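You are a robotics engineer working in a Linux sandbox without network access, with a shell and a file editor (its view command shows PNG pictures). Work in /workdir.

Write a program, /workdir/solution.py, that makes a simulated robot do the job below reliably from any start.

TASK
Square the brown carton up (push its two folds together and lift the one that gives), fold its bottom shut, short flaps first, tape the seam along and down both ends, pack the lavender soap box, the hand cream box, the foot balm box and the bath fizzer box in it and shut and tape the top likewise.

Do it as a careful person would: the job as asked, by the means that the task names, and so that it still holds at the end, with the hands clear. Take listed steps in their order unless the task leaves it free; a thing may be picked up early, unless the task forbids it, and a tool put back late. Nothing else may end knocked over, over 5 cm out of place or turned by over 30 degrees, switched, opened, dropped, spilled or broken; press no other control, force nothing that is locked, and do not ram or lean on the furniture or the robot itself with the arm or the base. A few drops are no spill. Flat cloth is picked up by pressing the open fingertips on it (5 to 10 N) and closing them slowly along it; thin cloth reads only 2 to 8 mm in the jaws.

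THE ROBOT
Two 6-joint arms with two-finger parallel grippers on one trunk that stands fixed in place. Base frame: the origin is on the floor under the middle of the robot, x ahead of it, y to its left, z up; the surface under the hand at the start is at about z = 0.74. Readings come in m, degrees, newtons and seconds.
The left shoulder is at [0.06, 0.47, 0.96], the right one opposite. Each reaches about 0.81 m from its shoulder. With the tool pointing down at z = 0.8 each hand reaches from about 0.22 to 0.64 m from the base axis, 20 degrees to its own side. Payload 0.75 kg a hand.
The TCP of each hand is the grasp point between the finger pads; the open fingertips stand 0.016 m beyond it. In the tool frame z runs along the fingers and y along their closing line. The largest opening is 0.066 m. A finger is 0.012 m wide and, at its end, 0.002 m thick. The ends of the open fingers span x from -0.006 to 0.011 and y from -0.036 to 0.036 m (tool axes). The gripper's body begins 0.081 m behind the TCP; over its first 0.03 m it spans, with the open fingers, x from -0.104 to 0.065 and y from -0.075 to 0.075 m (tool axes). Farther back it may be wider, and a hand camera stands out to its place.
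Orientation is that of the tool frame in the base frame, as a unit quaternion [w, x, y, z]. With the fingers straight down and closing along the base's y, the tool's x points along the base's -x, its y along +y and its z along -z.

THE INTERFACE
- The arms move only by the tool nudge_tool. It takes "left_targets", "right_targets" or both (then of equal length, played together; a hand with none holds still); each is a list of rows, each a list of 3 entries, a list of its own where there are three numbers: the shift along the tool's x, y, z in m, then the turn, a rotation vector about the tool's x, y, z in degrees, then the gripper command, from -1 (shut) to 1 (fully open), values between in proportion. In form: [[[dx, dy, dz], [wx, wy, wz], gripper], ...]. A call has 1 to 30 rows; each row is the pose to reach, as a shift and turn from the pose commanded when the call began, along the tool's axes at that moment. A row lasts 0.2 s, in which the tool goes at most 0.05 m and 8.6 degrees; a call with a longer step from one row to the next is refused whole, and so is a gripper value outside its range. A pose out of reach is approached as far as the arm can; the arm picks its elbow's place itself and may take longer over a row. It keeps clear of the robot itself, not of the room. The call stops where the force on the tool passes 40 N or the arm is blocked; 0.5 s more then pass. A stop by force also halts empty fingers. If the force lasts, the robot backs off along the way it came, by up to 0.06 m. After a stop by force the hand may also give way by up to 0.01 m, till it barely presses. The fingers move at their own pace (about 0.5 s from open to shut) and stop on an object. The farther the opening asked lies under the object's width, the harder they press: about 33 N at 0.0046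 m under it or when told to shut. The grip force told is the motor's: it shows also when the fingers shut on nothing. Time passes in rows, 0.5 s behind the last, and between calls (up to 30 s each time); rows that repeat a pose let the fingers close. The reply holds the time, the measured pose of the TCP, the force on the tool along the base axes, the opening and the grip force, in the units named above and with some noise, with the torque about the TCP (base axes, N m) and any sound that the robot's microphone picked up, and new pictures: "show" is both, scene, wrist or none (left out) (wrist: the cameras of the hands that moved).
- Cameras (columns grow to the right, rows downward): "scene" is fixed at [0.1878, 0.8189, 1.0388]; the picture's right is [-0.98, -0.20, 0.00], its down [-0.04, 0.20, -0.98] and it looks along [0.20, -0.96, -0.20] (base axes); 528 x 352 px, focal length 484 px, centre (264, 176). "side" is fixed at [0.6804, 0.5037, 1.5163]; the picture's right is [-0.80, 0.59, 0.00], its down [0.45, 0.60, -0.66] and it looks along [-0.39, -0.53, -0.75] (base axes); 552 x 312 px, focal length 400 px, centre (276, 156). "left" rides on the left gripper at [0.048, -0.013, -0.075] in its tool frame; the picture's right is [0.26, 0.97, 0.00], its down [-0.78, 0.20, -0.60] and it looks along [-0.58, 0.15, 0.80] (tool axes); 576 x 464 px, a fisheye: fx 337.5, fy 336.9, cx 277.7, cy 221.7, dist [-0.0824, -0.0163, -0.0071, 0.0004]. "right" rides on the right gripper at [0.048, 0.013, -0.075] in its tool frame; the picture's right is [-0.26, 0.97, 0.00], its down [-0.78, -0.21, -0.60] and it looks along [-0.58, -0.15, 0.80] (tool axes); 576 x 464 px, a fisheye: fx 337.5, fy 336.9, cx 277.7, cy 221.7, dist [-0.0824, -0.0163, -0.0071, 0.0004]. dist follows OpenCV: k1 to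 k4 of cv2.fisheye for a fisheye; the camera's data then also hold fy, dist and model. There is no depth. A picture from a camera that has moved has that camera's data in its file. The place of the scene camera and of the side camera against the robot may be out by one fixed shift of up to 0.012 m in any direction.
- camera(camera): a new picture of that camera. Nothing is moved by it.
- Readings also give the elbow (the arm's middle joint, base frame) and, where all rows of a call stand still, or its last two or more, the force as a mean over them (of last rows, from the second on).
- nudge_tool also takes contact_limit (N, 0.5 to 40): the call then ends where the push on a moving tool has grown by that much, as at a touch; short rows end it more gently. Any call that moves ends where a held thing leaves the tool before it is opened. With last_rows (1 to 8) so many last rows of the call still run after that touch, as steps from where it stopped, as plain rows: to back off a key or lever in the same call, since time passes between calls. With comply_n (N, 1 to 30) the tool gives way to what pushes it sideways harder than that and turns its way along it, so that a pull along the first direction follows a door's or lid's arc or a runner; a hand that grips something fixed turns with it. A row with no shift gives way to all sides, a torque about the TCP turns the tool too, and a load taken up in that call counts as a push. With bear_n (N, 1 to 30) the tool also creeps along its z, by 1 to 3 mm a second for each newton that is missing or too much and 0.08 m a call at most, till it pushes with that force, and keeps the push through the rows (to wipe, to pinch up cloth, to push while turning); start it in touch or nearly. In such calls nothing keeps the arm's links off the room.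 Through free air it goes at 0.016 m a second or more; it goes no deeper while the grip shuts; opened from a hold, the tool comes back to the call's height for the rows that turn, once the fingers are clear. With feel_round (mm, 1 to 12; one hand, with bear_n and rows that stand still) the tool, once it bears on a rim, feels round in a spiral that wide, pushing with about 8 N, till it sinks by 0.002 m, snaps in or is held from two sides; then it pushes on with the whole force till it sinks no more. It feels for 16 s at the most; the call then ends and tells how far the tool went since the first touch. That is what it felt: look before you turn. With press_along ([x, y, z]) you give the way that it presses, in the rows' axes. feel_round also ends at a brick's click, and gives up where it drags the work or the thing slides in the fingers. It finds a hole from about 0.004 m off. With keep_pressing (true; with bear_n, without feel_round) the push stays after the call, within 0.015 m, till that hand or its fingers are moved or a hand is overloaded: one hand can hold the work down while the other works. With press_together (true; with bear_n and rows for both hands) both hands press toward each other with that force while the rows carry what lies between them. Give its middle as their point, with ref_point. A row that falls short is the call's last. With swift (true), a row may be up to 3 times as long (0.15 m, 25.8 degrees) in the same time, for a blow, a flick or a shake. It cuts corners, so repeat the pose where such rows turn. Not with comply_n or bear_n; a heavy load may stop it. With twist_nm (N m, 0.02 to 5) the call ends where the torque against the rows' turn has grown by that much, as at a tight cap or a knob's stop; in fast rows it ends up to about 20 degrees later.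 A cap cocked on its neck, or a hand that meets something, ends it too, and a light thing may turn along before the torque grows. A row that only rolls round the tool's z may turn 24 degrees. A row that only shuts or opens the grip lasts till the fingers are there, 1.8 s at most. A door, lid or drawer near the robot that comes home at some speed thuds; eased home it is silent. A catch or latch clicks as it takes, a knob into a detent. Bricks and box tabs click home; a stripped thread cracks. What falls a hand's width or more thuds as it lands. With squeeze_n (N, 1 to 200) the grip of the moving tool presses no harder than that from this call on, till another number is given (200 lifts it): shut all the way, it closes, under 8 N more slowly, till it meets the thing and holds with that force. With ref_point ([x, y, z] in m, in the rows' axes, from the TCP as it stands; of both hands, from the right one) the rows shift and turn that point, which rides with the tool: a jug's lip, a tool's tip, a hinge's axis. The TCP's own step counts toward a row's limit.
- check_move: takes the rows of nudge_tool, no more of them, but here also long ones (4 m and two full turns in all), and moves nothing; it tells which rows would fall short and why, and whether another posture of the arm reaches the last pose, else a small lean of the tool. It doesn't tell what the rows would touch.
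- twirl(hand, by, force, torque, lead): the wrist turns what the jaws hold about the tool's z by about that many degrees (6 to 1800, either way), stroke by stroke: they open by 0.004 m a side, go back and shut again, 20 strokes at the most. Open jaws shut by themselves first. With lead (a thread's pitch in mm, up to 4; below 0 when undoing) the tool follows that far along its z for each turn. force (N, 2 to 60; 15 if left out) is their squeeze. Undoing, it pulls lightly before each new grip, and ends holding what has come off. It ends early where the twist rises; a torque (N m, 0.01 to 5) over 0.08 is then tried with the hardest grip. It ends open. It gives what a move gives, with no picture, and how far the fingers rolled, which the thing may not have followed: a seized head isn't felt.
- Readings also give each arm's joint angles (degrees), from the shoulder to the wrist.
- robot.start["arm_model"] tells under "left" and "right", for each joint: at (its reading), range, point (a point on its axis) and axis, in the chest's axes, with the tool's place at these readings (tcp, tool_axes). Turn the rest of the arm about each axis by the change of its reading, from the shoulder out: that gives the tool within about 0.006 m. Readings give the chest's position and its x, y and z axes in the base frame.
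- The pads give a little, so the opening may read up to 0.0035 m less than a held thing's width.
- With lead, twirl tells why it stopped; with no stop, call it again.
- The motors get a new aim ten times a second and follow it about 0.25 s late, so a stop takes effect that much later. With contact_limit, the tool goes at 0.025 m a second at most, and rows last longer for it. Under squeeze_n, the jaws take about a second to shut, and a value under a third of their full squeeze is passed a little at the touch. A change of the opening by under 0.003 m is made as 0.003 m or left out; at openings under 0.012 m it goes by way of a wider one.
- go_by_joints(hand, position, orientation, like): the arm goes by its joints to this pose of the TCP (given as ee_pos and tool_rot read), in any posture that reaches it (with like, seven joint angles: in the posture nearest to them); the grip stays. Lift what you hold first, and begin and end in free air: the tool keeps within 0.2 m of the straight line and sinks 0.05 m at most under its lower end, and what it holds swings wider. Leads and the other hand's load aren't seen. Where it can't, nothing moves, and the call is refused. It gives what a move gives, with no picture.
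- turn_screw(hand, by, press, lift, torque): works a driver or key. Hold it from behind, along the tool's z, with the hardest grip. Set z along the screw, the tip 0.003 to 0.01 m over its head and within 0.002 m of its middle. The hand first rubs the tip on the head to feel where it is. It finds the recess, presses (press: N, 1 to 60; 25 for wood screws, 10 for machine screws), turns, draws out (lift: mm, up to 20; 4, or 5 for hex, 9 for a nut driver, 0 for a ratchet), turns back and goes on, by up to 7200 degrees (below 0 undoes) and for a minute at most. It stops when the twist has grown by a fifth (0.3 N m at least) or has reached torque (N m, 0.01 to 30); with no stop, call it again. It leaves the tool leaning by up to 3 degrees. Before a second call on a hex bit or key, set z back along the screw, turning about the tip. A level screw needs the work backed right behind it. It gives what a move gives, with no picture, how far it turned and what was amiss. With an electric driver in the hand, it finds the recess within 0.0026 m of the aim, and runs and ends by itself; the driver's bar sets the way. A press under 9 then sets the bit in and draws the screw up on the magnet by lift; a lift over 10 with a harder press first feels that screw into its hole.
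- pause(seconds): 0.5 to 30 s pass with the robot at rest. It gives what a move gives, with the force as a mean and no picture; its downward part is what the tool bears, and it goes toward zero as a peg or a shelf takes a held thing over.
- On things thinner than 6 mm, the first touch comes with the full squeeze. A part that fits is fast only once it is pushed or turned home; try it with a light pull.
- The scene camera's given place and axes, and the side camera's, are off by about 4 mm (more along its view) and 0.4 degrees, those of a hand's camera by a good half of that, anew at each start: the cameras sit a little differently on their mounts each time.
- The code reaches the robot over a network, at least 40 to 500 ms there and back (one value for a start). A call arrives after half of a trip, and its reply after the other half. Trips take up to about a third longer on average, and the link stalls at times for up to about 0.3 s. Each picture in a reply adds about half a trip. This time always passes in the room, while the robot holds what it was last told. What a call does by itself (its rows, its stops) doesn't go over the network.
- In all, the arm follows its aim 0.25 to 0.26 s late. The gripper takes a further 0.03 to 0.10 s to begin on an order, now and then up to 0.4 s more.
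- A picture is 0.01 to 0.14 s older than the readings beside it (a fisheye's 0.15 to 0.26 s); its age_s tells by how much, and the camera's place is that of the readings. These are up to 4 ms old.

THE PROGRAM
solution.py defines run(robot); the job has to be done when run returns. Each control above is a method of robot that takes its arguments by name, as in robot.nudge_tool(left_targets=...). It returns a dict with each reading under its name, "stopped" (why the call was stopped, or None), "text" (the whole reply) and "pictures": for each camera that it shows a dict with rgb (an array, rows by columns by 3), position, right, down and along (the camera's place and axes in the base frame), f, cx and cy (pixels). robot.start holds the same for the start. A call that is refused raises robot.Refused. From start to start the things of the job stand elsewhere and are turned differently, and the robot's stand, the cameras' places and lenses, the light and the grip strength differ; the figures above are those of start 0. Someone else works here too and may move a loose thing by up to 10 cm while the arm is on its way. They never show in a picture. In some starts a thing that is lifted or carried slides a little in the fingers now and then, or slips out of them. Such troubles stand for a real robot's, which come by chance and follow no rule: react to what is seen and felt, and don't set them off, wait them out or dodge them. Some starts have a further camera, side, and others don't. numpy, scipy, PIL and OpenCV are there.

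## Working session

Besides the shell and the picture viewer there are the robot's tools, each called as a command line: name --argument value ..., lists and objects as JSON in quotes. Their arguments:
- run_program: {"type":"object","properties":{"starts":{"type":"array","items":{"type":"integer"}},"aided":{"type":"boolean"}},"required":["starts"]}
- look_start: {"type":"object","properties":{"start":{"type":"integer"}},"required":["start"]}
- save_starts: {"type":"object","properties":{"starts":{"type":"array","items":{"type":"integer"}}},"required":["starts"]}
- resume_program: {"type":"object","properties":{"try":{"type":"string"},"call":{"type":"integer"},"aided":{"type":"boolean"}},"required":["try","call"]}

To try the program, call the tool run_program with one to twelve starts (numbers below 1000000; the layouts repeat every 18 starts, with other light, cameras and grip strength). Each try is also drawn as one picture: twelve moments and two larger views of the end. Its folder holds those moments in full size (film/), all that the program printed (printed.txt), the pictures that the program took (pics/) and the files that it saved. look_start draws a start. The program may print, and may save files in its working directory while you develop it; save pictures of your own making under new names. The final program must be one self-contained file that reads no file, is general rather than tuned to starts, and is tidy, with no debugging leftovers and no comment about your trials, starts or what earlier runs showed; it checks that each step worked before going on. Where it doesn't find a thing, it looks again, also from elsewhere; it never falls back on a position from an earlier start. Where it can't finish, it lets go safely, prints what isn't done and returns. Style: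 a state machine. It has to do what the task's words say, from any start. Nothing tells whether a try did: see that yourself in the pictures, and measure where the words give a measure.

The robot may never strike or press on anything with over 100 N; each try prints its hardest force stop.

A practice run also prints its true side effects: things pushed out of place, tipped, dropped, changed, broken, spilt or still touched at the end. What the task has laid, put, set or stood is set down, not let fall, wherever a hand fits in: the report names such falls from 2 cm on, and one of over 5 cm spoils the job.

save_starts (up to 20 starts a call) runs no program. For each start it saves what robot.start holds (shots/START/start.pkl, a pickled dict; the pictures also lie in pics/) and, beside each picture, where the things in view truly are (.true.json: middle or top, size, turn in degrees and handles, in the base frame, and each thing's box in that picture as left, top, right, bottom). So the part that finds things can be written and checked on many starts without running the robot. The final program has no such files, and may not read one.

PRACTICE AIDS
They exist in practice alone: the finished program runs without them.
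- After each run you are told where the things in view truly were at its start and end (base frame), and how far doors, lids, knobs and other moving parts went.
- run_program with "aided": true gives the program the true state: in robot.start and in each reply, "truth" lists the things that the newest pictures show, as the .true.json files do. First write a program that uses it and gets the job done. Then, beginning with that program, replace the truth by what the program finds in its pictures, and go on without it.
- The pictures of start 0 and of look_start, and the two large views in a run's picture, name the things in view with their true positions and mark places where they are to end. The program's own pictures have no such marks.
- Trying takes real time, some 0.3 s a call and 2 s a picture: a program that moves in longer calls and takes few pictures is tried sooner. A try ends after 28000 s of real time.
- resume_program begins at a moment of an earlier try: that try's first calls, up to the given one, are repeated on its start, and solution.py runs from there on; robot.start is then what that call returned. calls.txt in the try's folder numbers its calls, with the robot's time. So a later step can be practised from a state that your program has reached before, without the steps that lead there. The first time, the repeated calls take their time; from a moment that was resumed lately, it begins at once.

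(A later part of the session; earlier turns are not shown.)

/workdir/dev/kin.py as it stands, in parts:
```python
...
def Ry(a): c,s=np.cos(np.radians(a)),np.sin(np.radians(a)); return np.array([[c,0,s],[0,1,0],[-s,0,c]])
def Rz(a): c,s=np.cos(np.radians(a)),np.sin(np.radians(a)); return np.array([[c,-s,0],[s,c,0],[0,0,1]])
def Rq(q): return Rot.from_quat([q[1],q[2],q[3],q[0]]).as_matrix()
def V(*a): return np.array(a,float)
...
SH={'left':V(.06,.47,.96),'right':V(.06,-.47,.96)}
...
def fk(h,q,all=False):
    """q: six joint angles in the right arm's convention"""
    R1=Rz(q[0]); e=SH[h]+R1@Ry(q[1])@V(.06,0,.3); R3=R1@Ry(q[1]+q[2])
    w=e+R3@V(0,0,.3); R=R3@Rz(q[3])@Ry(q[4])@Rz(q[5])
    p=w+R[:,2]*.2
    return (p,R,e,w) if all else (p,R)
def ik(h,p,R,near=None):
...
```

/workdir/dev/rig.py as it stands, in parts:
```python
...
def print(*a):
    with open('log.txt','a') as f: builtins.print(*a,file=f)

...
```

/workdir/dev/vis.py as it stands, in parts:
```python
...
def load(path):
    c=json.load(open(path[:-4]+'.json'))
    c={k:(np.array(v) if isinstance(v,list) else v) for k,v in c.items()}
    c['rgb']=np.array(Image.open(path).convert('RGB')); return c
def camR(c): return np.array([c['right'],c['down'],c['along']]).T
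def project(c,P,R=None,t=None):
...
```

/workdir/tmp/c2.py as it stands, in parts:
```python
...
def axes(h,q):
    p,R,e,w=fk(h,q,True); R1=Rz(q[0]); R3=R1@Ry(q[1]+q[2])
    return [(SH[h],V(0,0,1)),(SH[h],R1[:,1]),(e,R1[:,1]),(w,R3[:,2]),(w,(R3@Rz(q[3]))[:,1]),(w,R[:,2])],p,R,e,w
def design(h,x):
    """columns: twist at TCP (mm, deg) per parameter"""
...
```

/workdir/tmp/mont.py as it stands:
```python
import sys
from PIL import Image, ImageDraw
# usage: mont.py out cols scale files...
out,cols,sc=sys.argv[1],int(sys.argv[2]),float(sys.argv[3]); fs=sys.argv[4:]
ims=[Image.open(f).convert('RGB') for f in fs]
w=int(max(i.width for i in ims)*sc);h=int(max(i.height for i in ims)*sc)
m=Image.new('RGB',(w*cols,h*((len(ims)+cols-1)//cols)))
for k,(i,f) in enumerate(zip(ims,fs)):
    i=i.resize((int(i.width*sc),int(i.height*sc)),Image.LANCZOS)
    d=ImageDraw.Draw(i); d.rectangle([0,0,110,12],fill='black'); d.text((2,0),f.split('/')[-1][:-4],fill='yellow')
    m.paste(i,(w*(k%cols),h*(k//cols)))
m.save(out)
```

run_program --starts '[1]' --aided true

```text
start 1: the program ran to its end; ended at 208 s after 119 calls; force stops 0; side effects: none; picture: runs/006_start1/film.png
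truly, at the start (base frame, m): brown carton middle [0.446, -0.038, 0.742], turned -105.0 degrees; lavender soap box middle [0.355, 0.338, 0.759], turned -62.0 degrees; brown carton inside top [0.403, -0.027, 0.813], turned -105.0 degrees; hand cream box middle [0.432, 0.373, 0.761], turned -62.0 degrees; foot balm box middle [0.416, 0.214, 0.758], turned -62.0 degrees; bath fizzer box middle [0.494, 0.247, 0.769], turned -62.0 degrees; brown carton left bottom flap middle [0.374, 0.012, 0.748], turned to 0.0 degrees (shut 90.0, open 0.0); brown carton front bottom flap middle [0.362, -0.016, 0.742], turned to 0.0 degrees (shut 90.0, open 0.0); brown carton left wall middle [0.454, -0.009, 0.748], turned to 2.0 degrees (shut 90.0, open 0.0); brown carton back bottom flap middle [0.327, -0.152, 0.751], turned to 0.0 degrees (shut 90.0, open 0.0); brown carton back wall middle [0.41, -0.174, 0.751], turned to 178.0 degrees (shut 90.0, open 0.0); brown carton right bottom flap middle [0.323, -0.182, 0.744], turned to -0.0 degrees (shut 90.0, open 0.0); brown carton left top flap middle [0.533, -0.03, 0.748], turned to 0.0 degrees (shut 90.0, open 0.0); brown carton front top flap middle [0.529, -0.06, 0.742], turned to 0.0 degrees (shut 90.0, open 0.0); brown carton right wall middle [0.402, -0.203, 0.744], turned to 2.0 degrees (shut 90.0, open 0.0); brown carton back top flap middle [0.494, -0.196, 0.751], turned to 0.0 degrees (shut 90.0, open 0.0)
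truly, at the end (base frame, m): brown carton middle [0.446, -0.038, 0.742], turned -105.0 degrees; lavender soap box middle [0.355, 0.338, 0.759], turned -62.0 degrees; brown carton inside top [0.403, -0.027, 0.813], turned -105.0 degrees; hand cream box middle [0.432, 0.373, 0.761], turned -62.0 degrees; foot balm box middle [0.416, 0.214, 0.758], turned -62.0 degrees; bath fizzer box middle [0.494, 0.247, 0.769], turned -62.0 degrees; brown carton back bottom flap middle [0.327, -0.152, 0.751], turned to 0.0 degrees (shut 90.0, open 0.0); brown carton front bottom flap middle [0.362, -0.016, 0.742], turned to 0.0 degrees (shut 90.0, open 0.0); brown carton right bottom flap middle [0.323, -0.182, 0.744], turned to -0.0 degrees (shut 90.0, open 0.0); brown carton left bottom flap middle [0.374, 0.012, 0.748], turned to 0.0 degrees (shut 90.0, open 0.0); brown carton back wall middle [0.41, -0.174, 0.751], turned to 178.0 degrees (shut 90.0, open 0.0); brown carton right wall middle [0.402, -0.203, 0.744], turned to 2.0 degrees (shut 90.0, open 0.0); brown carton left wall middle [0.454, -0.009, 0.748], turned to 2.0 degrees (shut 90.0, open 0.0); brown carton back top flap middle [0.494, -0.196, 0.751], turned to 0.0 degrees (shut 90.0, open 0.0); brown carton right top flap middle [0.482, -0.224, 0.744], turned to -0.0 degrees (shut 90.0, open 0.0); brown carton front top flap middle [0.529, -0.06, 0.742], turned to 0.0 degrees (shut 90.0, open 0.0)
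truly, parts that move: brown carton left bottom flap turns from 90 (shut) to 0 (open) degrees: 0 at the start, 0 to 0 on the way, 0 at the end; brown carton front bottom flap turns from 90 (shut) to 0 (open) degrees: 0 at the start, 0 to 0 on the way, 0 at the end; brown carton left wall turns from 90 (shut) to 0 (open) degrees: 2 at the start, 2 to 2 on the way, 2 at the end; brown carton back bottom flap turns from 90 (shut) to 0 (open) degrees: 0 at the start, 0 to 0 on the way, 0 at the end; brown carton back wall turns from 90 (shut) to 0 (open) degrees: 178 at the start, 178 to 178 on the way, 178 at the end; brown carton right bottom flap turns from 90 (shut) to 0 (open) degrees: -0 at the start, -0 to -0 on the way, -0 at the end; brown carton left top flap turns from 90 (shut) to 0 (open) degrees: 0 at the start, 0 to 0 on the way, 0 at the end; brown carton front top flap turns from 90 (shut) to 0 (open) degrees: 0 at the start, 0 to 0 on the way, 0 at the end
```

```bash
cd /workdir; R=$(ls -d runs/* | tail -1); grep '!' $R/log.txt | head -3; python3 tmp/mont.py tmp/a.png 2 1.2 $R/v_g?.png; sed -i "s/for run in (.*):/for run in sys.argv[1:]:/" tmp/c1.py tmp/c2.py tmp/c3.py; sed -i 's/if k%3==0/if k%4==1/' tmp/c1.py; python3 tmp/c1.py $(basename $R); python3 tmp/c2.py $(basename $R);  python3 tmp/c3.py $(basename $R)
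```

```text
right [ 21.   6. 126.  85.  51.  27.] n 150 rms 0.27 rot(tool) [ 1.3 -5.  -6.1] dTCP [-16.9   2.2 -10.2]
right [ 23.  10. 122.  62.  52.   1.] n 144 rms 0.16 rot(tool) [ 3.3 -3.2 -6. ] dTCP [-11.3  -1.7  -5.6]
right [ 56.  37.  74. -30.  85. -37.] n 129 rms 0.30 rot(tool) [ 5.5 -0.6 -4.2] dTCP [-1.1 18.7  8.8]
right [ 36.  17. 110.  51.  40.  32.] n 148 rms 0.29 rot(tool) [ 0.5 -4.6 -6.5] dTCP [-7.8  5.  -0.3]
right [ 55.  30.  94. -46.  60. -55.] n 145 rms 0.18 rot(tool) [ 5.2  0.9 -5.7] dTCP [-8.8 24.9 10.6]
right [  57.   26.  103.  -70.   28. -110.] n 102 rms 0.15 rot(tool) [ 3.   3.1 -7.3] dTCP [-24.1  26.4   8.6]
right [ 15.  20. 120.  73.  64. -10.] n 160 rms 0.24 rot(tool) [ 4.6 -2.6 -5.1] dTCP [-17.4  -0.9 -10.7]
left [-41.  41.  76. -58.  62.  -2.] n 185 rms 0.23 rot(tool) [ 2.6  1.7 -2.5] dTCP [ 6.4  5.8 10.4]
left [ -52.   56.   39.   -7.   52. -164.] n 144 rms 0.18 rot(tool) [-2.5 -1.2 -3.4] dTCP [5.  8.5 1.9]
left [-41.  48.  58. -58.  49. -94.] n 138 rms 0.19 rot(tool) [-1.8  2.2 -3.1] dTCP [5.5 7.2 8. ]
left [-63.  43.  69.  45.  32. 127.] n 157 rms 0.22 rot(tool) [ 0.9 -2.4 -4.2] dTCP [13.1 14.2 -1.2]
left [-68.  30.  95.  89.  33.  60.] n 137 rms 0.26 rot(tool) [ 2.  -2.6 -4.9] dTCP [30.  16.3  6.6]
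left [-38.  49.  54. -41.  80.   9.] n 168 rms 0.25 rot(tool) [ 3.3  1.5 -1.7] dTCP [7.1 6.6 8.4]
left [-47.  32.  92. -97.  21. -59.] n 144 rms 0.23 rot(tool) [-1.2  2.3 -4.1] dTCP [9.5 4.4 7.8]
{0: 0.15, 1: -0.12, 2: 0.05, 3: 0.16, 4: -0.48, 5: -0.1, 6: 0.02, 7: -0.04, 8: -0.04, 9: 0.25, 10: -0.42, 11: -0.2, 12: -0.12, 13: 0.01}
006_start1 right 25 mean [-7.95 11.25  1.54 -1.78 -4.66  4.56] std [6.43 9.4  7.73 1.55 1.77 2.15]
  joints     [1.52 3.47 1.07 0.49 0.58 0.28] q1=2.44 q2=-1.61 q3=1.58 q4=-3.83 q5=-3.88 q6=-1.89
  j+tool     [1.11 1.83 0.82 0.41 0.42 0.29] q1=2.71 q2=-0.76 q3=1.10 q4=-4.40 q5=-3.89 q6=-1.53 trx=-1.09 try=-0.49 ttx=2.29 tty=1.27 ttz=-5.20
  j+tool+g   [1.1  1.85 0.76 0.43 0.4  0.31] q1=2.72 q2=-0.90 q3=0.33 q4=-4.42 q5=-3.98 q6=-1.50 trx=-1.11 try=-0.46 ttx=2.41 tty=1.28 ttz=-5.30 g2=0.02 g3=0.25 g5=-0.13
  j+tool+bt  [0.98 0.82 0.68 0.14 0.19 0.21] q1=0.99 q2=-0.04 q3=0.14 q4=-4.21 q5=-3.67 q6=-2.87 trx=-0.26 try=-0.19 ttx=2.29 tty=0.32 ttz=-4.95 btx=-13.11 bty=7.72 btz=0.97
  j+tool+bl  [1.08 1.77 0.75 0.43 0.41 0.29] q1=2.70 q2=-0.77 q3=1.14 q4=-4.40 q5=-3.91 q6=-1.52 trx=-1.10 try=-0.49 ttx=2.29 tty=1.32 ttz=-5.13 b1=0.02 b2=-0.05 b3=-0.08 b4=-0.08 b5=0.00 b6=-0.03
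006_start1 left 26 mean [ 8.31  9.69  3.94 -0.98  3.56  2.01] std [5.1  3.75 3.76 1.03 0.65 1.26]
  joints     [2.59 1.24 1.73 0.29 0.6  0.29] q1=1.59 q2=-0.18 q3=-0.36 q4=-2.86 q5=2.35 q6=-0.47
  j+tool     [2.34 0.54 2.05 0.36 0.61 0.25] q1=1.74 q2=-0.18 q3=-0.38 q4=-3.30 q5=2.33 q6=-0.11 trx=-0.69 try=-0.05 ttx=0.46 tty=1.95 ttz=0.11
  j+tool+g   [2.29 0.68 1.96 0.39 0.6  0.27] q1=1.75 q2=-0.09 q3=1.56 q4=-3.34 q5=2.48 q6=-0.06 trx=-0.73 try=-0.15 ttx=0.21 tty=2.10 ttz=-0.14 g2=0.00 g3=-0.57 g5=-0.33
  j+tool+bt  [2.36 0.86 1.66 0.14 0.51 0.17] q1=0.18 q2=-0.74 q3=0.35 q4=-2.84 q5=2.26 q6=-1.52 trx=0.03 try=-0.22 ttx=0.76 tty=0.36 ttz=-1.22 btx=15.30 bty=5.99 btz=-2.35
  j+tool+bl  [2.29 0.6  1.98 0.36 0.61 0.26] q1=1.73 q2=-0.11 q3=-0.37 q4=-3.29 q5=2.36 q6=-0.11 trx=-0.70 try=-0.07 ttx=0.27 tty=2.07 ttz=0.43 b1=0.03 b2=-0.11 b3=0.05 b4=-0.04 b5=0.05 b6=-0.04
006_start1 right 25 mean [-7.95 11.25  1.54 -1.78 -4.66  4.56] std [6.43 9.4  7.73 1.55 1.77 2.15]
  r456+t+bt  [3.58 3.93 5.21 0.29 0.24 0.22] r4=-4.27 r5=-3.53 r6=-3.60 trx=0.13 try=-0.05 ttx=6.57 tty=-6.58 ttz=-17.17 btx=-5.49 bty=16.98 btz=-12.92
  r456+t+q123 [5.06 4.21 5.49 0.24 0.3  0.29] r4=-4.46 r5=-3.96 r6=-2.17 q1=1.85 q2=1.93 q3=-1.58 trx=-0.78 try=-0.29 ttx=4.90 tty=-6.95 ttz=-11.66
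  r+t+p      [1.35 1.42 0.79 0.14 0.18 0.22] r1=0.82 r2=0.14 r4=-4.35 r5=-3.71 r6=-2.96 trx=-0.27 try=-0.16 ttx=3.02 tty=1.28 ttz=-7.79 p1=2.83 p2=-0.03 p3=0.52 p4=-4.39 p5=-3.18
  r456+q+t+bt [0.8  0.76 0.47 0.14 0.18 0.22] r4=-0.64 r5=-0.18 r6=-2.91 q1=0.88 q2=0.02 q3=0.10 q4=-3.72 q5=-3.52 trx=-0.30 try=-0.18 ttx=2.67 tty=-0.50 ttz=-5.41 btx=-12.90 bty=8.01 btz=0.68
006_start1 left 26 mean [ 8.31  9.69  3.94 -0.98  3.56  2.01] std [5.1  3.75 3.76 1.03 0.65 1.26]
  r456+t+bt  [4.09 2.08 2.69 0.16 0.49 0.27] r4=-2.98 r5=1.92 r6=-1.55 trx=0.08 try=-0.11 ttx=-1.73 tty=-2.26 ttz=11.15 btx=5.13 bty=14.48 btz=12.50
  r456+t+q123 [4.86 2.45 3.26 0.27 0.54 0.33] r4=-3.37 r5=1.94 r6=-0.49 q1=1.11 q2=-2.07 q3=2.06 trx=-0.44 try=0.03 ttx=-0.07 tty=-1.67 ttz=6.76
  r+t+p      [2.41 0.79 1.64 0.14 0.5  0.2 ] r1=0.11 r2=-0.34 r4=-3.01 r5=2.18 r6=-1.47 trx=0.01 try=-0.21 ttx=0.35 tty=1.33 ttz=0.12 p1=1.68 p2=-0.15 p3=-0.47 p4=-2.69 p5=2.38
  r456+q+t+bt [2.32 0.75 1.32 0.14 0.5  0.2 ] r4=-0.88 r5=-0.40 r6=-1.43 q1=0.14 q2=-0.47 q3=0.10 q4=-2.15 q5=2.60 trx=-0.01 try=-0.22 ttx=0.97 tty=-0.63 ttz=-3.07 btx=14.99 bty=4.68 btz=-2.40
```

```bash
cd /workdir; cat > tmp/c4.py <<'E'
exec(open('/workdir/tmp/c2.py').read().split("sets={")[0])
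base=['q%d'%i for i in range(1,7)]+['trx','try','ttx','tty','ttz','btx','bty','btz']
for run in sys.argv[1:]:
    d=pickle.load(open(f'/workdir/tmp/{run}.pkl','rb'))
    for h in ('right','left'):
        D=[];Y=[];Q=[]
        for x in d['data']:
            if x['h']!=h or len(x['obs'][0])<120: continue
            c=x['cam'];R,t=x['pnp']; dR=R@camR(c).T; p,Rt=x['pose']; pt=t+dR@(p-c['position'])
            Y.append(np.r_[(pt-p)*1e3,Rot.from_matrix(dR).as_rotvec(degrees=True)]); cols=design(h,x)[0]
            for i in (4,5,6):
                g=cols['g%d'%i][3:]@cols['q%d'%i][3:]; cols['s%d'%i]=cols['q%d'%i]*np.tanh(g/.1)
            D.append(cols); Q.append(x['q'])
        Y=np.array(Y); Wt=V(1,1,1,4,4,4); w=np.ones(len(Y))
        for ex in ([],['g2','g3'],['g4','g5'],['s4','s5'],['b4','b5','b6'],['b1','b2','b3']):
            ks=base+ex
            A=np.array([[dd[k] for k in ks] for dd in D]).transpose(0,2,1)
            for it in range(5):
                b=np.linalg.lstsq(np.vstack([(A*Wt[None,:,None]*w[:,None,None]).reshape(-1,len(ks)),.1*np.eye(len(ks))]),np.r_[(Y*Wt*w[:,None]).ravel(),np.zeros(len(ks))],rcond=None)[0]
                r=Y-A@b; w=1/np.sqrt(1+(np.linalg.norm(r*Wt,axis=1)/3)**2)
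            g=w>.5; print(h,(~g).sum(),r[g].std(0),' '.join('%s=%.2f'%(k,v) for k,v in zip(ks,b) if not ex or k in ex))
E
python3 tmp/c4.py 006_start1 004_start10
```

```text
right 0 [1.04 0.82 0.63 0.15 0.19 0.21] q1=0.94 q2=-0.04 q3=0.16 q4=-4.19 q5=-3.68 q6=-2.90 trx=-0.21 try=-0.15 ttx=2.40 tty=0.49 ttz=-5.30 btx=-13.08 bty=7.97 btz=0.74
right 0 [1.   0.85 0.59 0.15 0.19 0.21] g2=-0.02 g3=0.16
right 0 [1.06 0.82 0.63 0.14 0.17 0.21] g4=0.22 g5=0.02
right 1 [0.85 0.69 0.64 0.13 0.16 0.19] s4=0.05 s5=-0.04
right 0 [1.02 0.83 0.62 0.15 0.19 0.2 ] b4=-0.04 b5=0.04 b6=0.01
right 1 [0.81 0.7  0.63 0.13 0.17 0.19] b1=-0.01 b2=-0.02 b3=-0.03
left 1 [1.05 0.64 1.28 0.1  0.17 0.11] q1=0.28 q2=-1.01 q3=0.55 q4=-2.79 q5=2.31 q6=-1.45 trx=0.01 try=-0.14 ttx=0.82 tty=0.24 ttz=-2.88 btx=14.53 bty=4.05 btz=-5.28
left 1 [1.02 0.65 1.21 0.11 0.18 0.11] g2=0.04 g3=-0.49
left 1 [1.05 0.64 1.26 0.11 0.16 0.12] g4=0.16 g5=-0.25
left 1 [1.04 0.63 1.27 0.11 0.17 0.11] s4=0.04 s5=-0.07
left 1 [1.05 0.65 1.27 0.11 0.17 0.11] b4=-0.02 b5=0.02 b6=0.00
left 1 [1.05 0.64 1.28 0.1  0.17 0.11] b1=0.00 b2=-0.53 b3=-0.01
right 0 [0.92 0.53 0.86 0.15 0.19 0.14] q1=0.02 q2=0.47 q3=-0.56 q4=-0.32 q5=-0.54 q6=0.52 trx=0.19 try=-0.15 ttx=-1.29 tty=0.03 ttz=0.87 btx=-4.76 bty=1.45 btz=3.08
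right 0 [0.91 0.54 0.85 0.13 0.18 0.14] g2=-0.05 g3=0.11
right 0 [0.92 0.53 0.86 0.14 0.19 0.14] g4=0.56 g5=0.23
right 0 [0.92 0.53 0.86 0.14 0.19 0.14] s4=0.07 s5=0.04
right 0 [0.91 0.51 0.87 0.15 0.19 0.13] b4=-0.02 b5=-0.03 b6=-0.04
right 0 [0.89 0.51 0.89 0.15 0.18 0.14] b1=0.01 b2=-0.02 b3=0.03
left 0 [0.91 0.53 0.74 0.11 0.08 0.29] q1=0.49 q2=-1.56 q3=0.70 q4=-3.62 q5=-2.11 q6=-3.43 trx=-0.06 try=0.14 ttx=-6.91 tty=2.70 ttz=10.63 btx=-0.69 bty=11.71 btz=-0.98
left 0 [0.93 0.5  0.69 0.11 0.07 0.29] g2=-0.05 g3=0.84
left 0 [0.93 0.55 0.76 0.09 0.05 0.27] g4=0.64 g5=1.56
left 0 [0.94 0.53 0.75 0.1  0.05 0.27] s4=0.09 s5=0.35
left 0 [0.83 0.56 0.76 0.12 0.1  0.17] b4=-0.07 b5=-0.05 b6=-0.20
left 0 [0.91 0.5  0.69 0.12 0.07 0.29] b1=0.00 b2=-0.02 b3=-0.06
```

View /workdir/tmp/a.png

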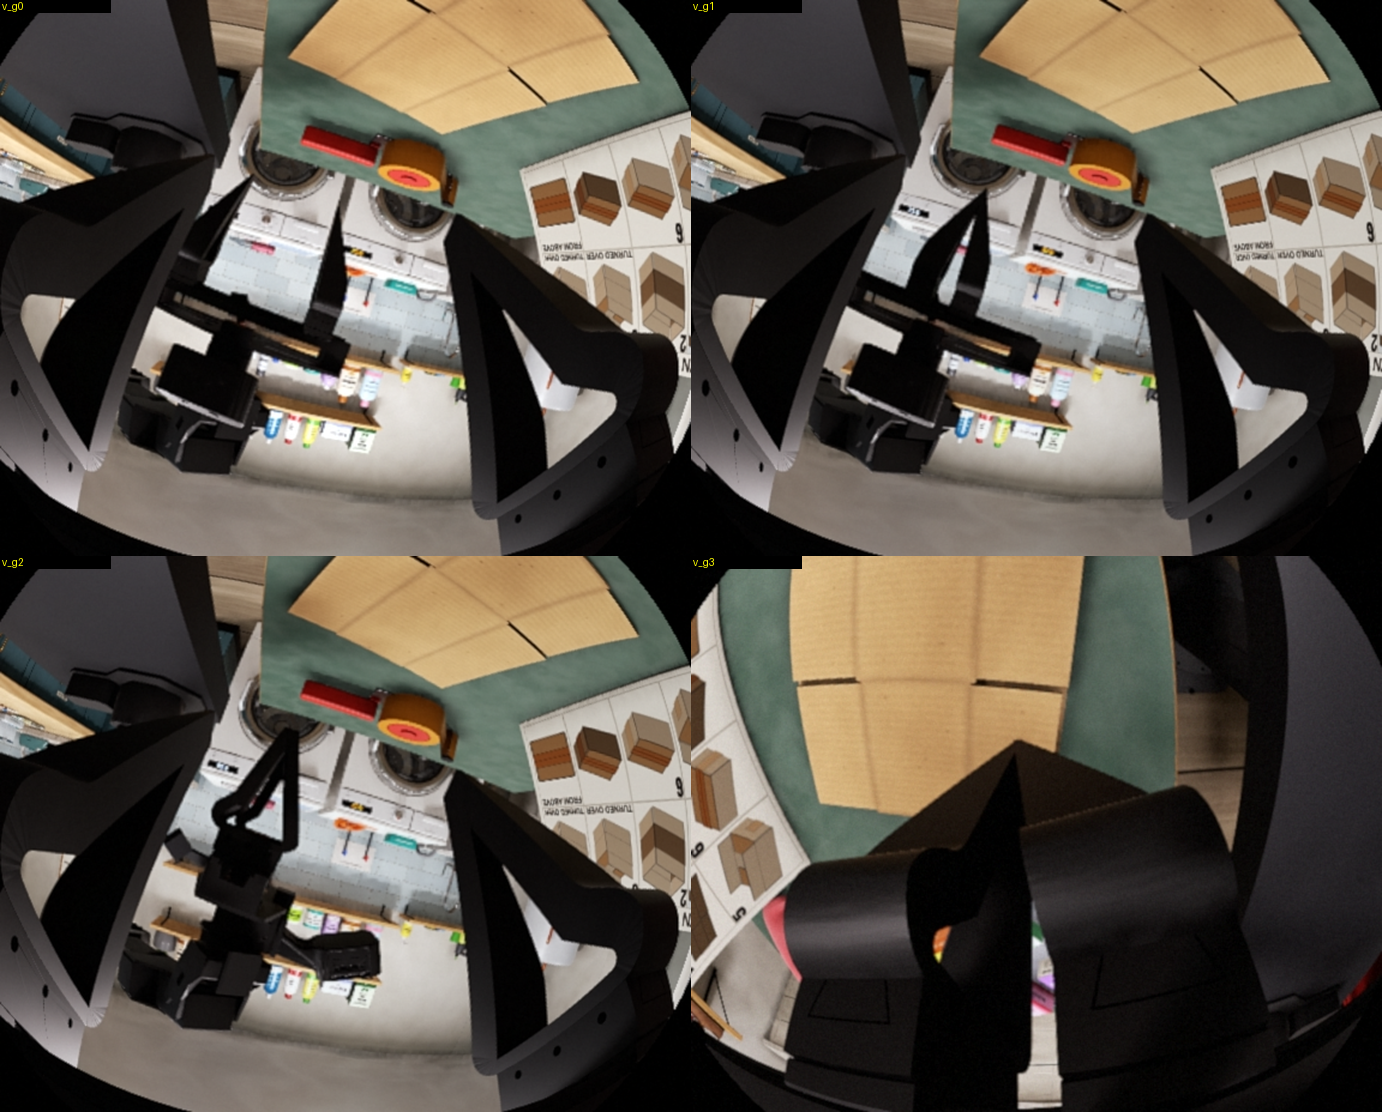

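```bash
cd /workdir
cat > tmp/lag.py <<'E'
import sys,pickle; sys.path.insert(0,'/workdir/dev')
from kin import *
from scipy.optimize import least_squares
np.set_printoptions(precision=2,suppress=True,linewidth=170)
for s in (0,1,2,3,7,12):
    p=pickle.load(open(f'/workdir/shots/{s}/start.pkl','rb')); c=p['pictures']['right']; R=Rq(p['right_tool_rot']); print(c['f'],c['cx'],c['rgb'].shape,R.T@(c['position']-p['right_ee_pos'])*1e3,R.T@c['along'],end=' | ')
print()
def grav(h,q):
    p,R,e,w=fk(h,q,True); R1=Rz(q[0]); R3=R1@Ry(q[1]+q[2])
    ax=[(SH[h],V(0,0,1)),(SH[h],R1[:,1]),(e,R1[:,1]),(w,R3[:,2]),(w,(R3@Rz(q[3]))[:,1]),(w,R[:,2])]
    ms=[(1,(SH[h]+e)/2,.8),(2,(e+w)/2,.7),(5,w+R[:,2]*.08,.9)]
    return np.array([sum(np.cross(c-o,V(0,0,-9.8*m))@a for k,c,m in ms if k>=i) for i,(o,a) in enumerate(ax)])
for run in ('006_start1','004_start15','004_start10'):
  d=pickle.load(open(f'/workdir/runs/{run}/cal.pkl','rb'))
  for h in ('right','left'):
    D=[x for x in d['data'] if x['h']==h]
    for a,b in zip(D[:-1],D[1:]):
        q=a['qc']; b['Q']=[q:=ik(h,a['cmd'][0]*(1-t)+b['cmd'][0]*t,slerp_,q) for t in np.linspace(0,1,30) for slerp_ in [a['cmd'][1]@Rot.from_rotvec(Rot.from_matrix(a['cmd'][1].T@b['cmd'][1]).as_rotvec()*t).as_matrix()]]
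    for x in D: x['qm']=ik(h,*x['pose'],x['q'])
    for x in D[1:]: x['G']=np.array([grav(h,q) for q in x['Q']]); x['Q']=np.array(x['Q'])
    out=[]
    for j in range(6):
        def f(v):
            r=[]
            for a,b in zip(D[:-1],D[1:]):
                q=a['qm'][j]
                for qc,g in zip(b['Q'][:,j],b['G'][:,j]):
                    c=qc+v[0]+v[1]*g; w=abs(v[2])+abs(v[3]*g); q=min(max(q,c-w),c+w)
                r.append(q-b['qm'][j])
            return np.r_[r,v[0]*1,v[1]*.1,v[3]*.5]
        o=least_squares(f,[0,0,.3,0.01]); out.append('q%d %s r%.2f'%(j+1,o.x,np.std(o.fun[:-3])))
    print(run,h,' '.join(out))
E
python3 tmp/lag.py
python3 - <<'E'
import sys,pickle; sys.path.insert(0,'/workdir/dev')
from vis import *; from kin import *
d=pickle.load(open('/workdir/runs/006_start1/v_g2.pkl','rb')); d0=pickle.load(open('/workdir/runs/006_start1/v_g0.pkl','rb'))
cal={'right':(V(.94,-.04,.16,-4.19,-3.68,-2.9),V(-13,8,.7)/1e3),'left':(V(.28,-1,.55,-2.79,2.31,-1.45),V(14.5,4,-5.3)/1e3)}
out=[]
for dd,plane in ((d,'y'),(d0,'x')):
    r=dd['r']; T={}
    for h in cal:
        p,R=V(*r[h+'_ee_pos']),Rq(r[h+'_tool_rot']); pt,Rt=fk(h,ik(h,p,R)+cal[h][0]); T[h]=(p,R,pt+cal[h][1],Rt)
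    c=dd['cam']; p,R,pt,Rt=T['left']; Rc=Rt@R.T@camR(c); tc=pt+Rt@R.T@(c['position']-p)
    _,_,pt,Rt=T['right']; u,v=np.meshgrid(np.arange(-.13,.13,.0005),np.arange(-.22,.04,.0005))
    P=np.stack([u,u*0+.035,v],-1) if plane=='y' else np.stack([u*0,u,v],-1)
    m=project(c,pt+P@Rt.T,Rc,tc).astype(np.float32); o=cv2.remap(c['rgb'],m[...,0],m[...,1],cv2.INTER_CUBIC); o=(255*(o/255.)**.5).astype(np.uint8)
    for k in range(-6,7): cv2.line(o,(260+k*40,0),(260+k*40,520),(255,0,0) if k==0 else (0,200,255),1)
    for k in range(-11,3): cv2.line(o,(0,440+k*40),(520,440+k*40),(255,0,0) if k==0 else (0,200,255),1)
    out.append(o)
Image.fromarray(np.hstack(out)).save('/workdir/tmp/a.png')
E
```

```text
337.5 277.7 (464, 576, 3) [ 46.97  12.6  -74.24] [-0.58 -0.16  0.8 ] | 337.5 277.7 (464, 576, 3) [ 48.09  12.5  -73.98] [-0.58 -0.15  0.8 ] | 337.5 277.7 (464, 576, 3) [ 48.14  12.1  -74.08] [-0.58 -0.15  0.8 ] | 337.5 277.7 (464, 576, 3) [ 48.14  13.2  -73.98] [-0.58 -0.15  0.8 ] | 337.5 277.7 (464, 576, 3) [ 46.89  12.25 -74.01] [-0.58 -0.15  0.8 ] | 337.5 277.7 (464, 576, 3) [ 46.94  13.1  -74.09] [-0.58 -0.15  0.8 ] | 
006_start1 right q1 [0.03 0.   0.11 0.  ] r0.09 q2 [-0.07  0.05  0.2   0.08] r0.20 q3 [ 0.07 -0.04  0.38 -0.  ] r0.22 q4 [ 0.28 -0.35  0.14 -0.04] r0.24 q5 [0.14 0.23 0.17 0.57] r0.15 q6 [-0.07  0.    0.15  0.  ] r0.33
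006_start1 left q1 [0.06 0.   0.01 0.  ] r0.14 q2 [-0.12  0.12  0.81  0.  ] r0.36 q3 [-0.02 -0.09  0.02  0.06] r0.53 q4 [ 0.32  1.14  0.08 -0.  ] r0.41 q5 [0.24 0.61 0.13 0.55] r0.38 q6 [-0.13  0.    0.25  0.  ] r0.52
004_start15 right q1 [-0.08  0.    0.05  0.  ] r0.13 q2 [-0.29  0.1   0.36  0.04] r0.17 q3 [-0.   -0.01  0.33  0.  ] r0.36 q4 [ 0.48 -0.29  0.09  0.23] r0.26 q5 [-0.08 -1.08  0.16  0.47] r0.21 q6 [-0.32  0.    0.12  0.  ] r0.24
004_start15 left q1 [0.04 0.   0.   0.01] r0.12 q2 [-0.01  0.11  0.8  -0.  ] r0.21 q3 [-0.01 -0.1  -0.    0.02] r0.40 q4 [0.36 0.96 0.07 0.06] r0.14 q5 [ 0.31  0.69  0.11 -0.  ] r0.29 q6 [-0.04  0.    0.16  0.  ] r0.19
004_start10 right q1 [0.  0.  0.1 0. ] r0.17 q2 [-0.04  0.07  0.28  0.04] r0.18 q3 [ 0.07 -0.09  0.03  0.03] r0.23 q4 [-0.04  0.69  0.05  0.  ] r0.27 q5 [ 0.11 -0.26  0.03  0.  ] r0.26 q6 [0.02 0.   0.22 0.  ] r0.21
004_start10 left q1 [-0.01  0.    0.02  0.  ] r0.12 q2 [0.09 0.1  0.03 0.1 ] r0.30 q3 [-0.03 -0.13  0.28  0.  ] r0.67 q4 [0.44 0.44 0.14 0.07] r0.14 q5 [ 0.53 -0.38  0.15 -0.  ] r0.35 q6 [-0.16  0.    0.06  0.  ] r0.26
```

View /workdir/tmp/a.png

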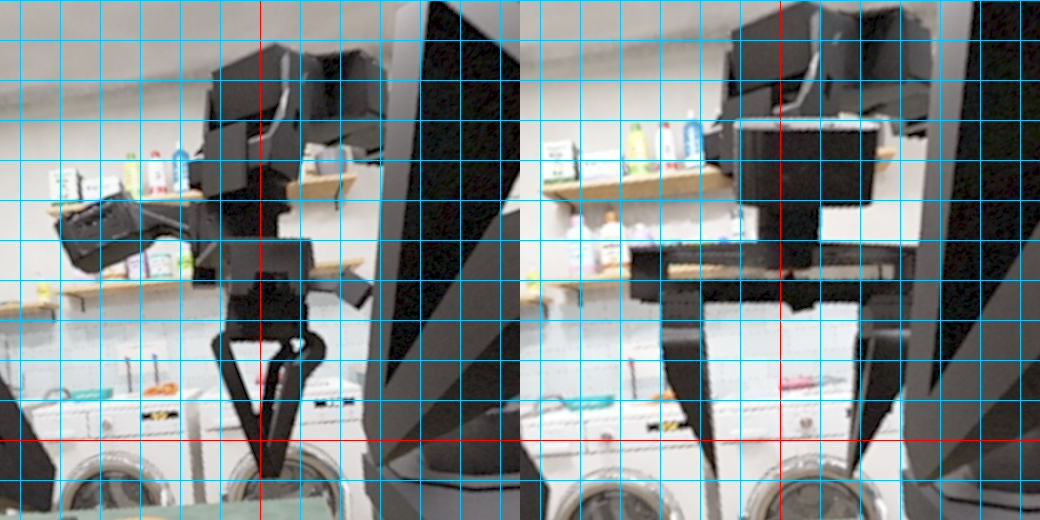

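```bash
cd /workdir
cat > tmp/kp.py <<'E'
exec(open('/workdir/tmp/c2.py').read().split("def design")[0])
for run in ('006_start1','004_start15','004_start10'):
  d=pickle.load(open(f'/workdir/runs/{run}/cal.pkl','rb'))
  for h in ('right','left'):
    E=[];T=[]
    for x in d['data']:
        if x['h']!=h: continue
        ax,p,R,e,w=axes(h,x['q']); T.append([np.cross(p-o,x['F'])@a+a@x['T'] for o,a in ax]); E.append(np.radians(ik(h,*x['pose'],x['q'])-x['qc']))
    E=np.array(E);T=np.array(T)
    print(run,h,'|tau|',np.median(abs(T),0),'kp',np.array([np.polyfit(E[:,j],T[:,j],1)[0] for j in range(6)]),'corr',np.array([np.corrcoef(E[:,j],T[:,j])[0,1] for j in range(6)]))
E
python3 tmp/kp.py
```

```text
006_start1 right |tau| [0.52 0.39 1.14 0.13 0.81 0.03] kp [  12.51   17.27  125.63   -5.96 -104.77    1.24] corr [ 0.06  0.42  0.73 -0.16 -0.64  0.22]
006_start1 left |tau| [0.64 0.58 1.35 0.09 1.1  0.03] kp [15.74 17.56 22.39 -3.89 25.78 -1.03] corr [ 0.05  0.43  0.18 -0.3   0.17 -0.28]
004_start15 right |tau| [0.16 0.51 1.95 0.1  1.05 0.02] kp [-34.31  -3.59 106.03  -6.53  54.73   0.57] corr [-0.24 -0.05  0.51 -0.27  0.26  0.11]
004_start15 left |tau| [0.43 0.65 2.15 0.08 1.73 0.02] kp [ 47.41 -45.77  61.16  -1.45  47.38   0.78] corr [ 0.19 -0.78  0.21 -0.05  0.15  0.11]
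004_start10 right |tau| [0.13 0.22 1.51 0.06 1.04 0.02] kp [ 16.21  -6.71 148.59  11.52 115.54   2.99] corr [ 0.28 -0.14  0.45  0.47  0.53  0.48]
004_start10 left |tau| [0.21 0.75 2.02 0.05 1.6  0.02] kp [ 13.42 -27.36  44.13   6.94 -40.58  -0.24] corr [ 0.11 -0.52  0.3   0.24 -0.19 -0.05]
```

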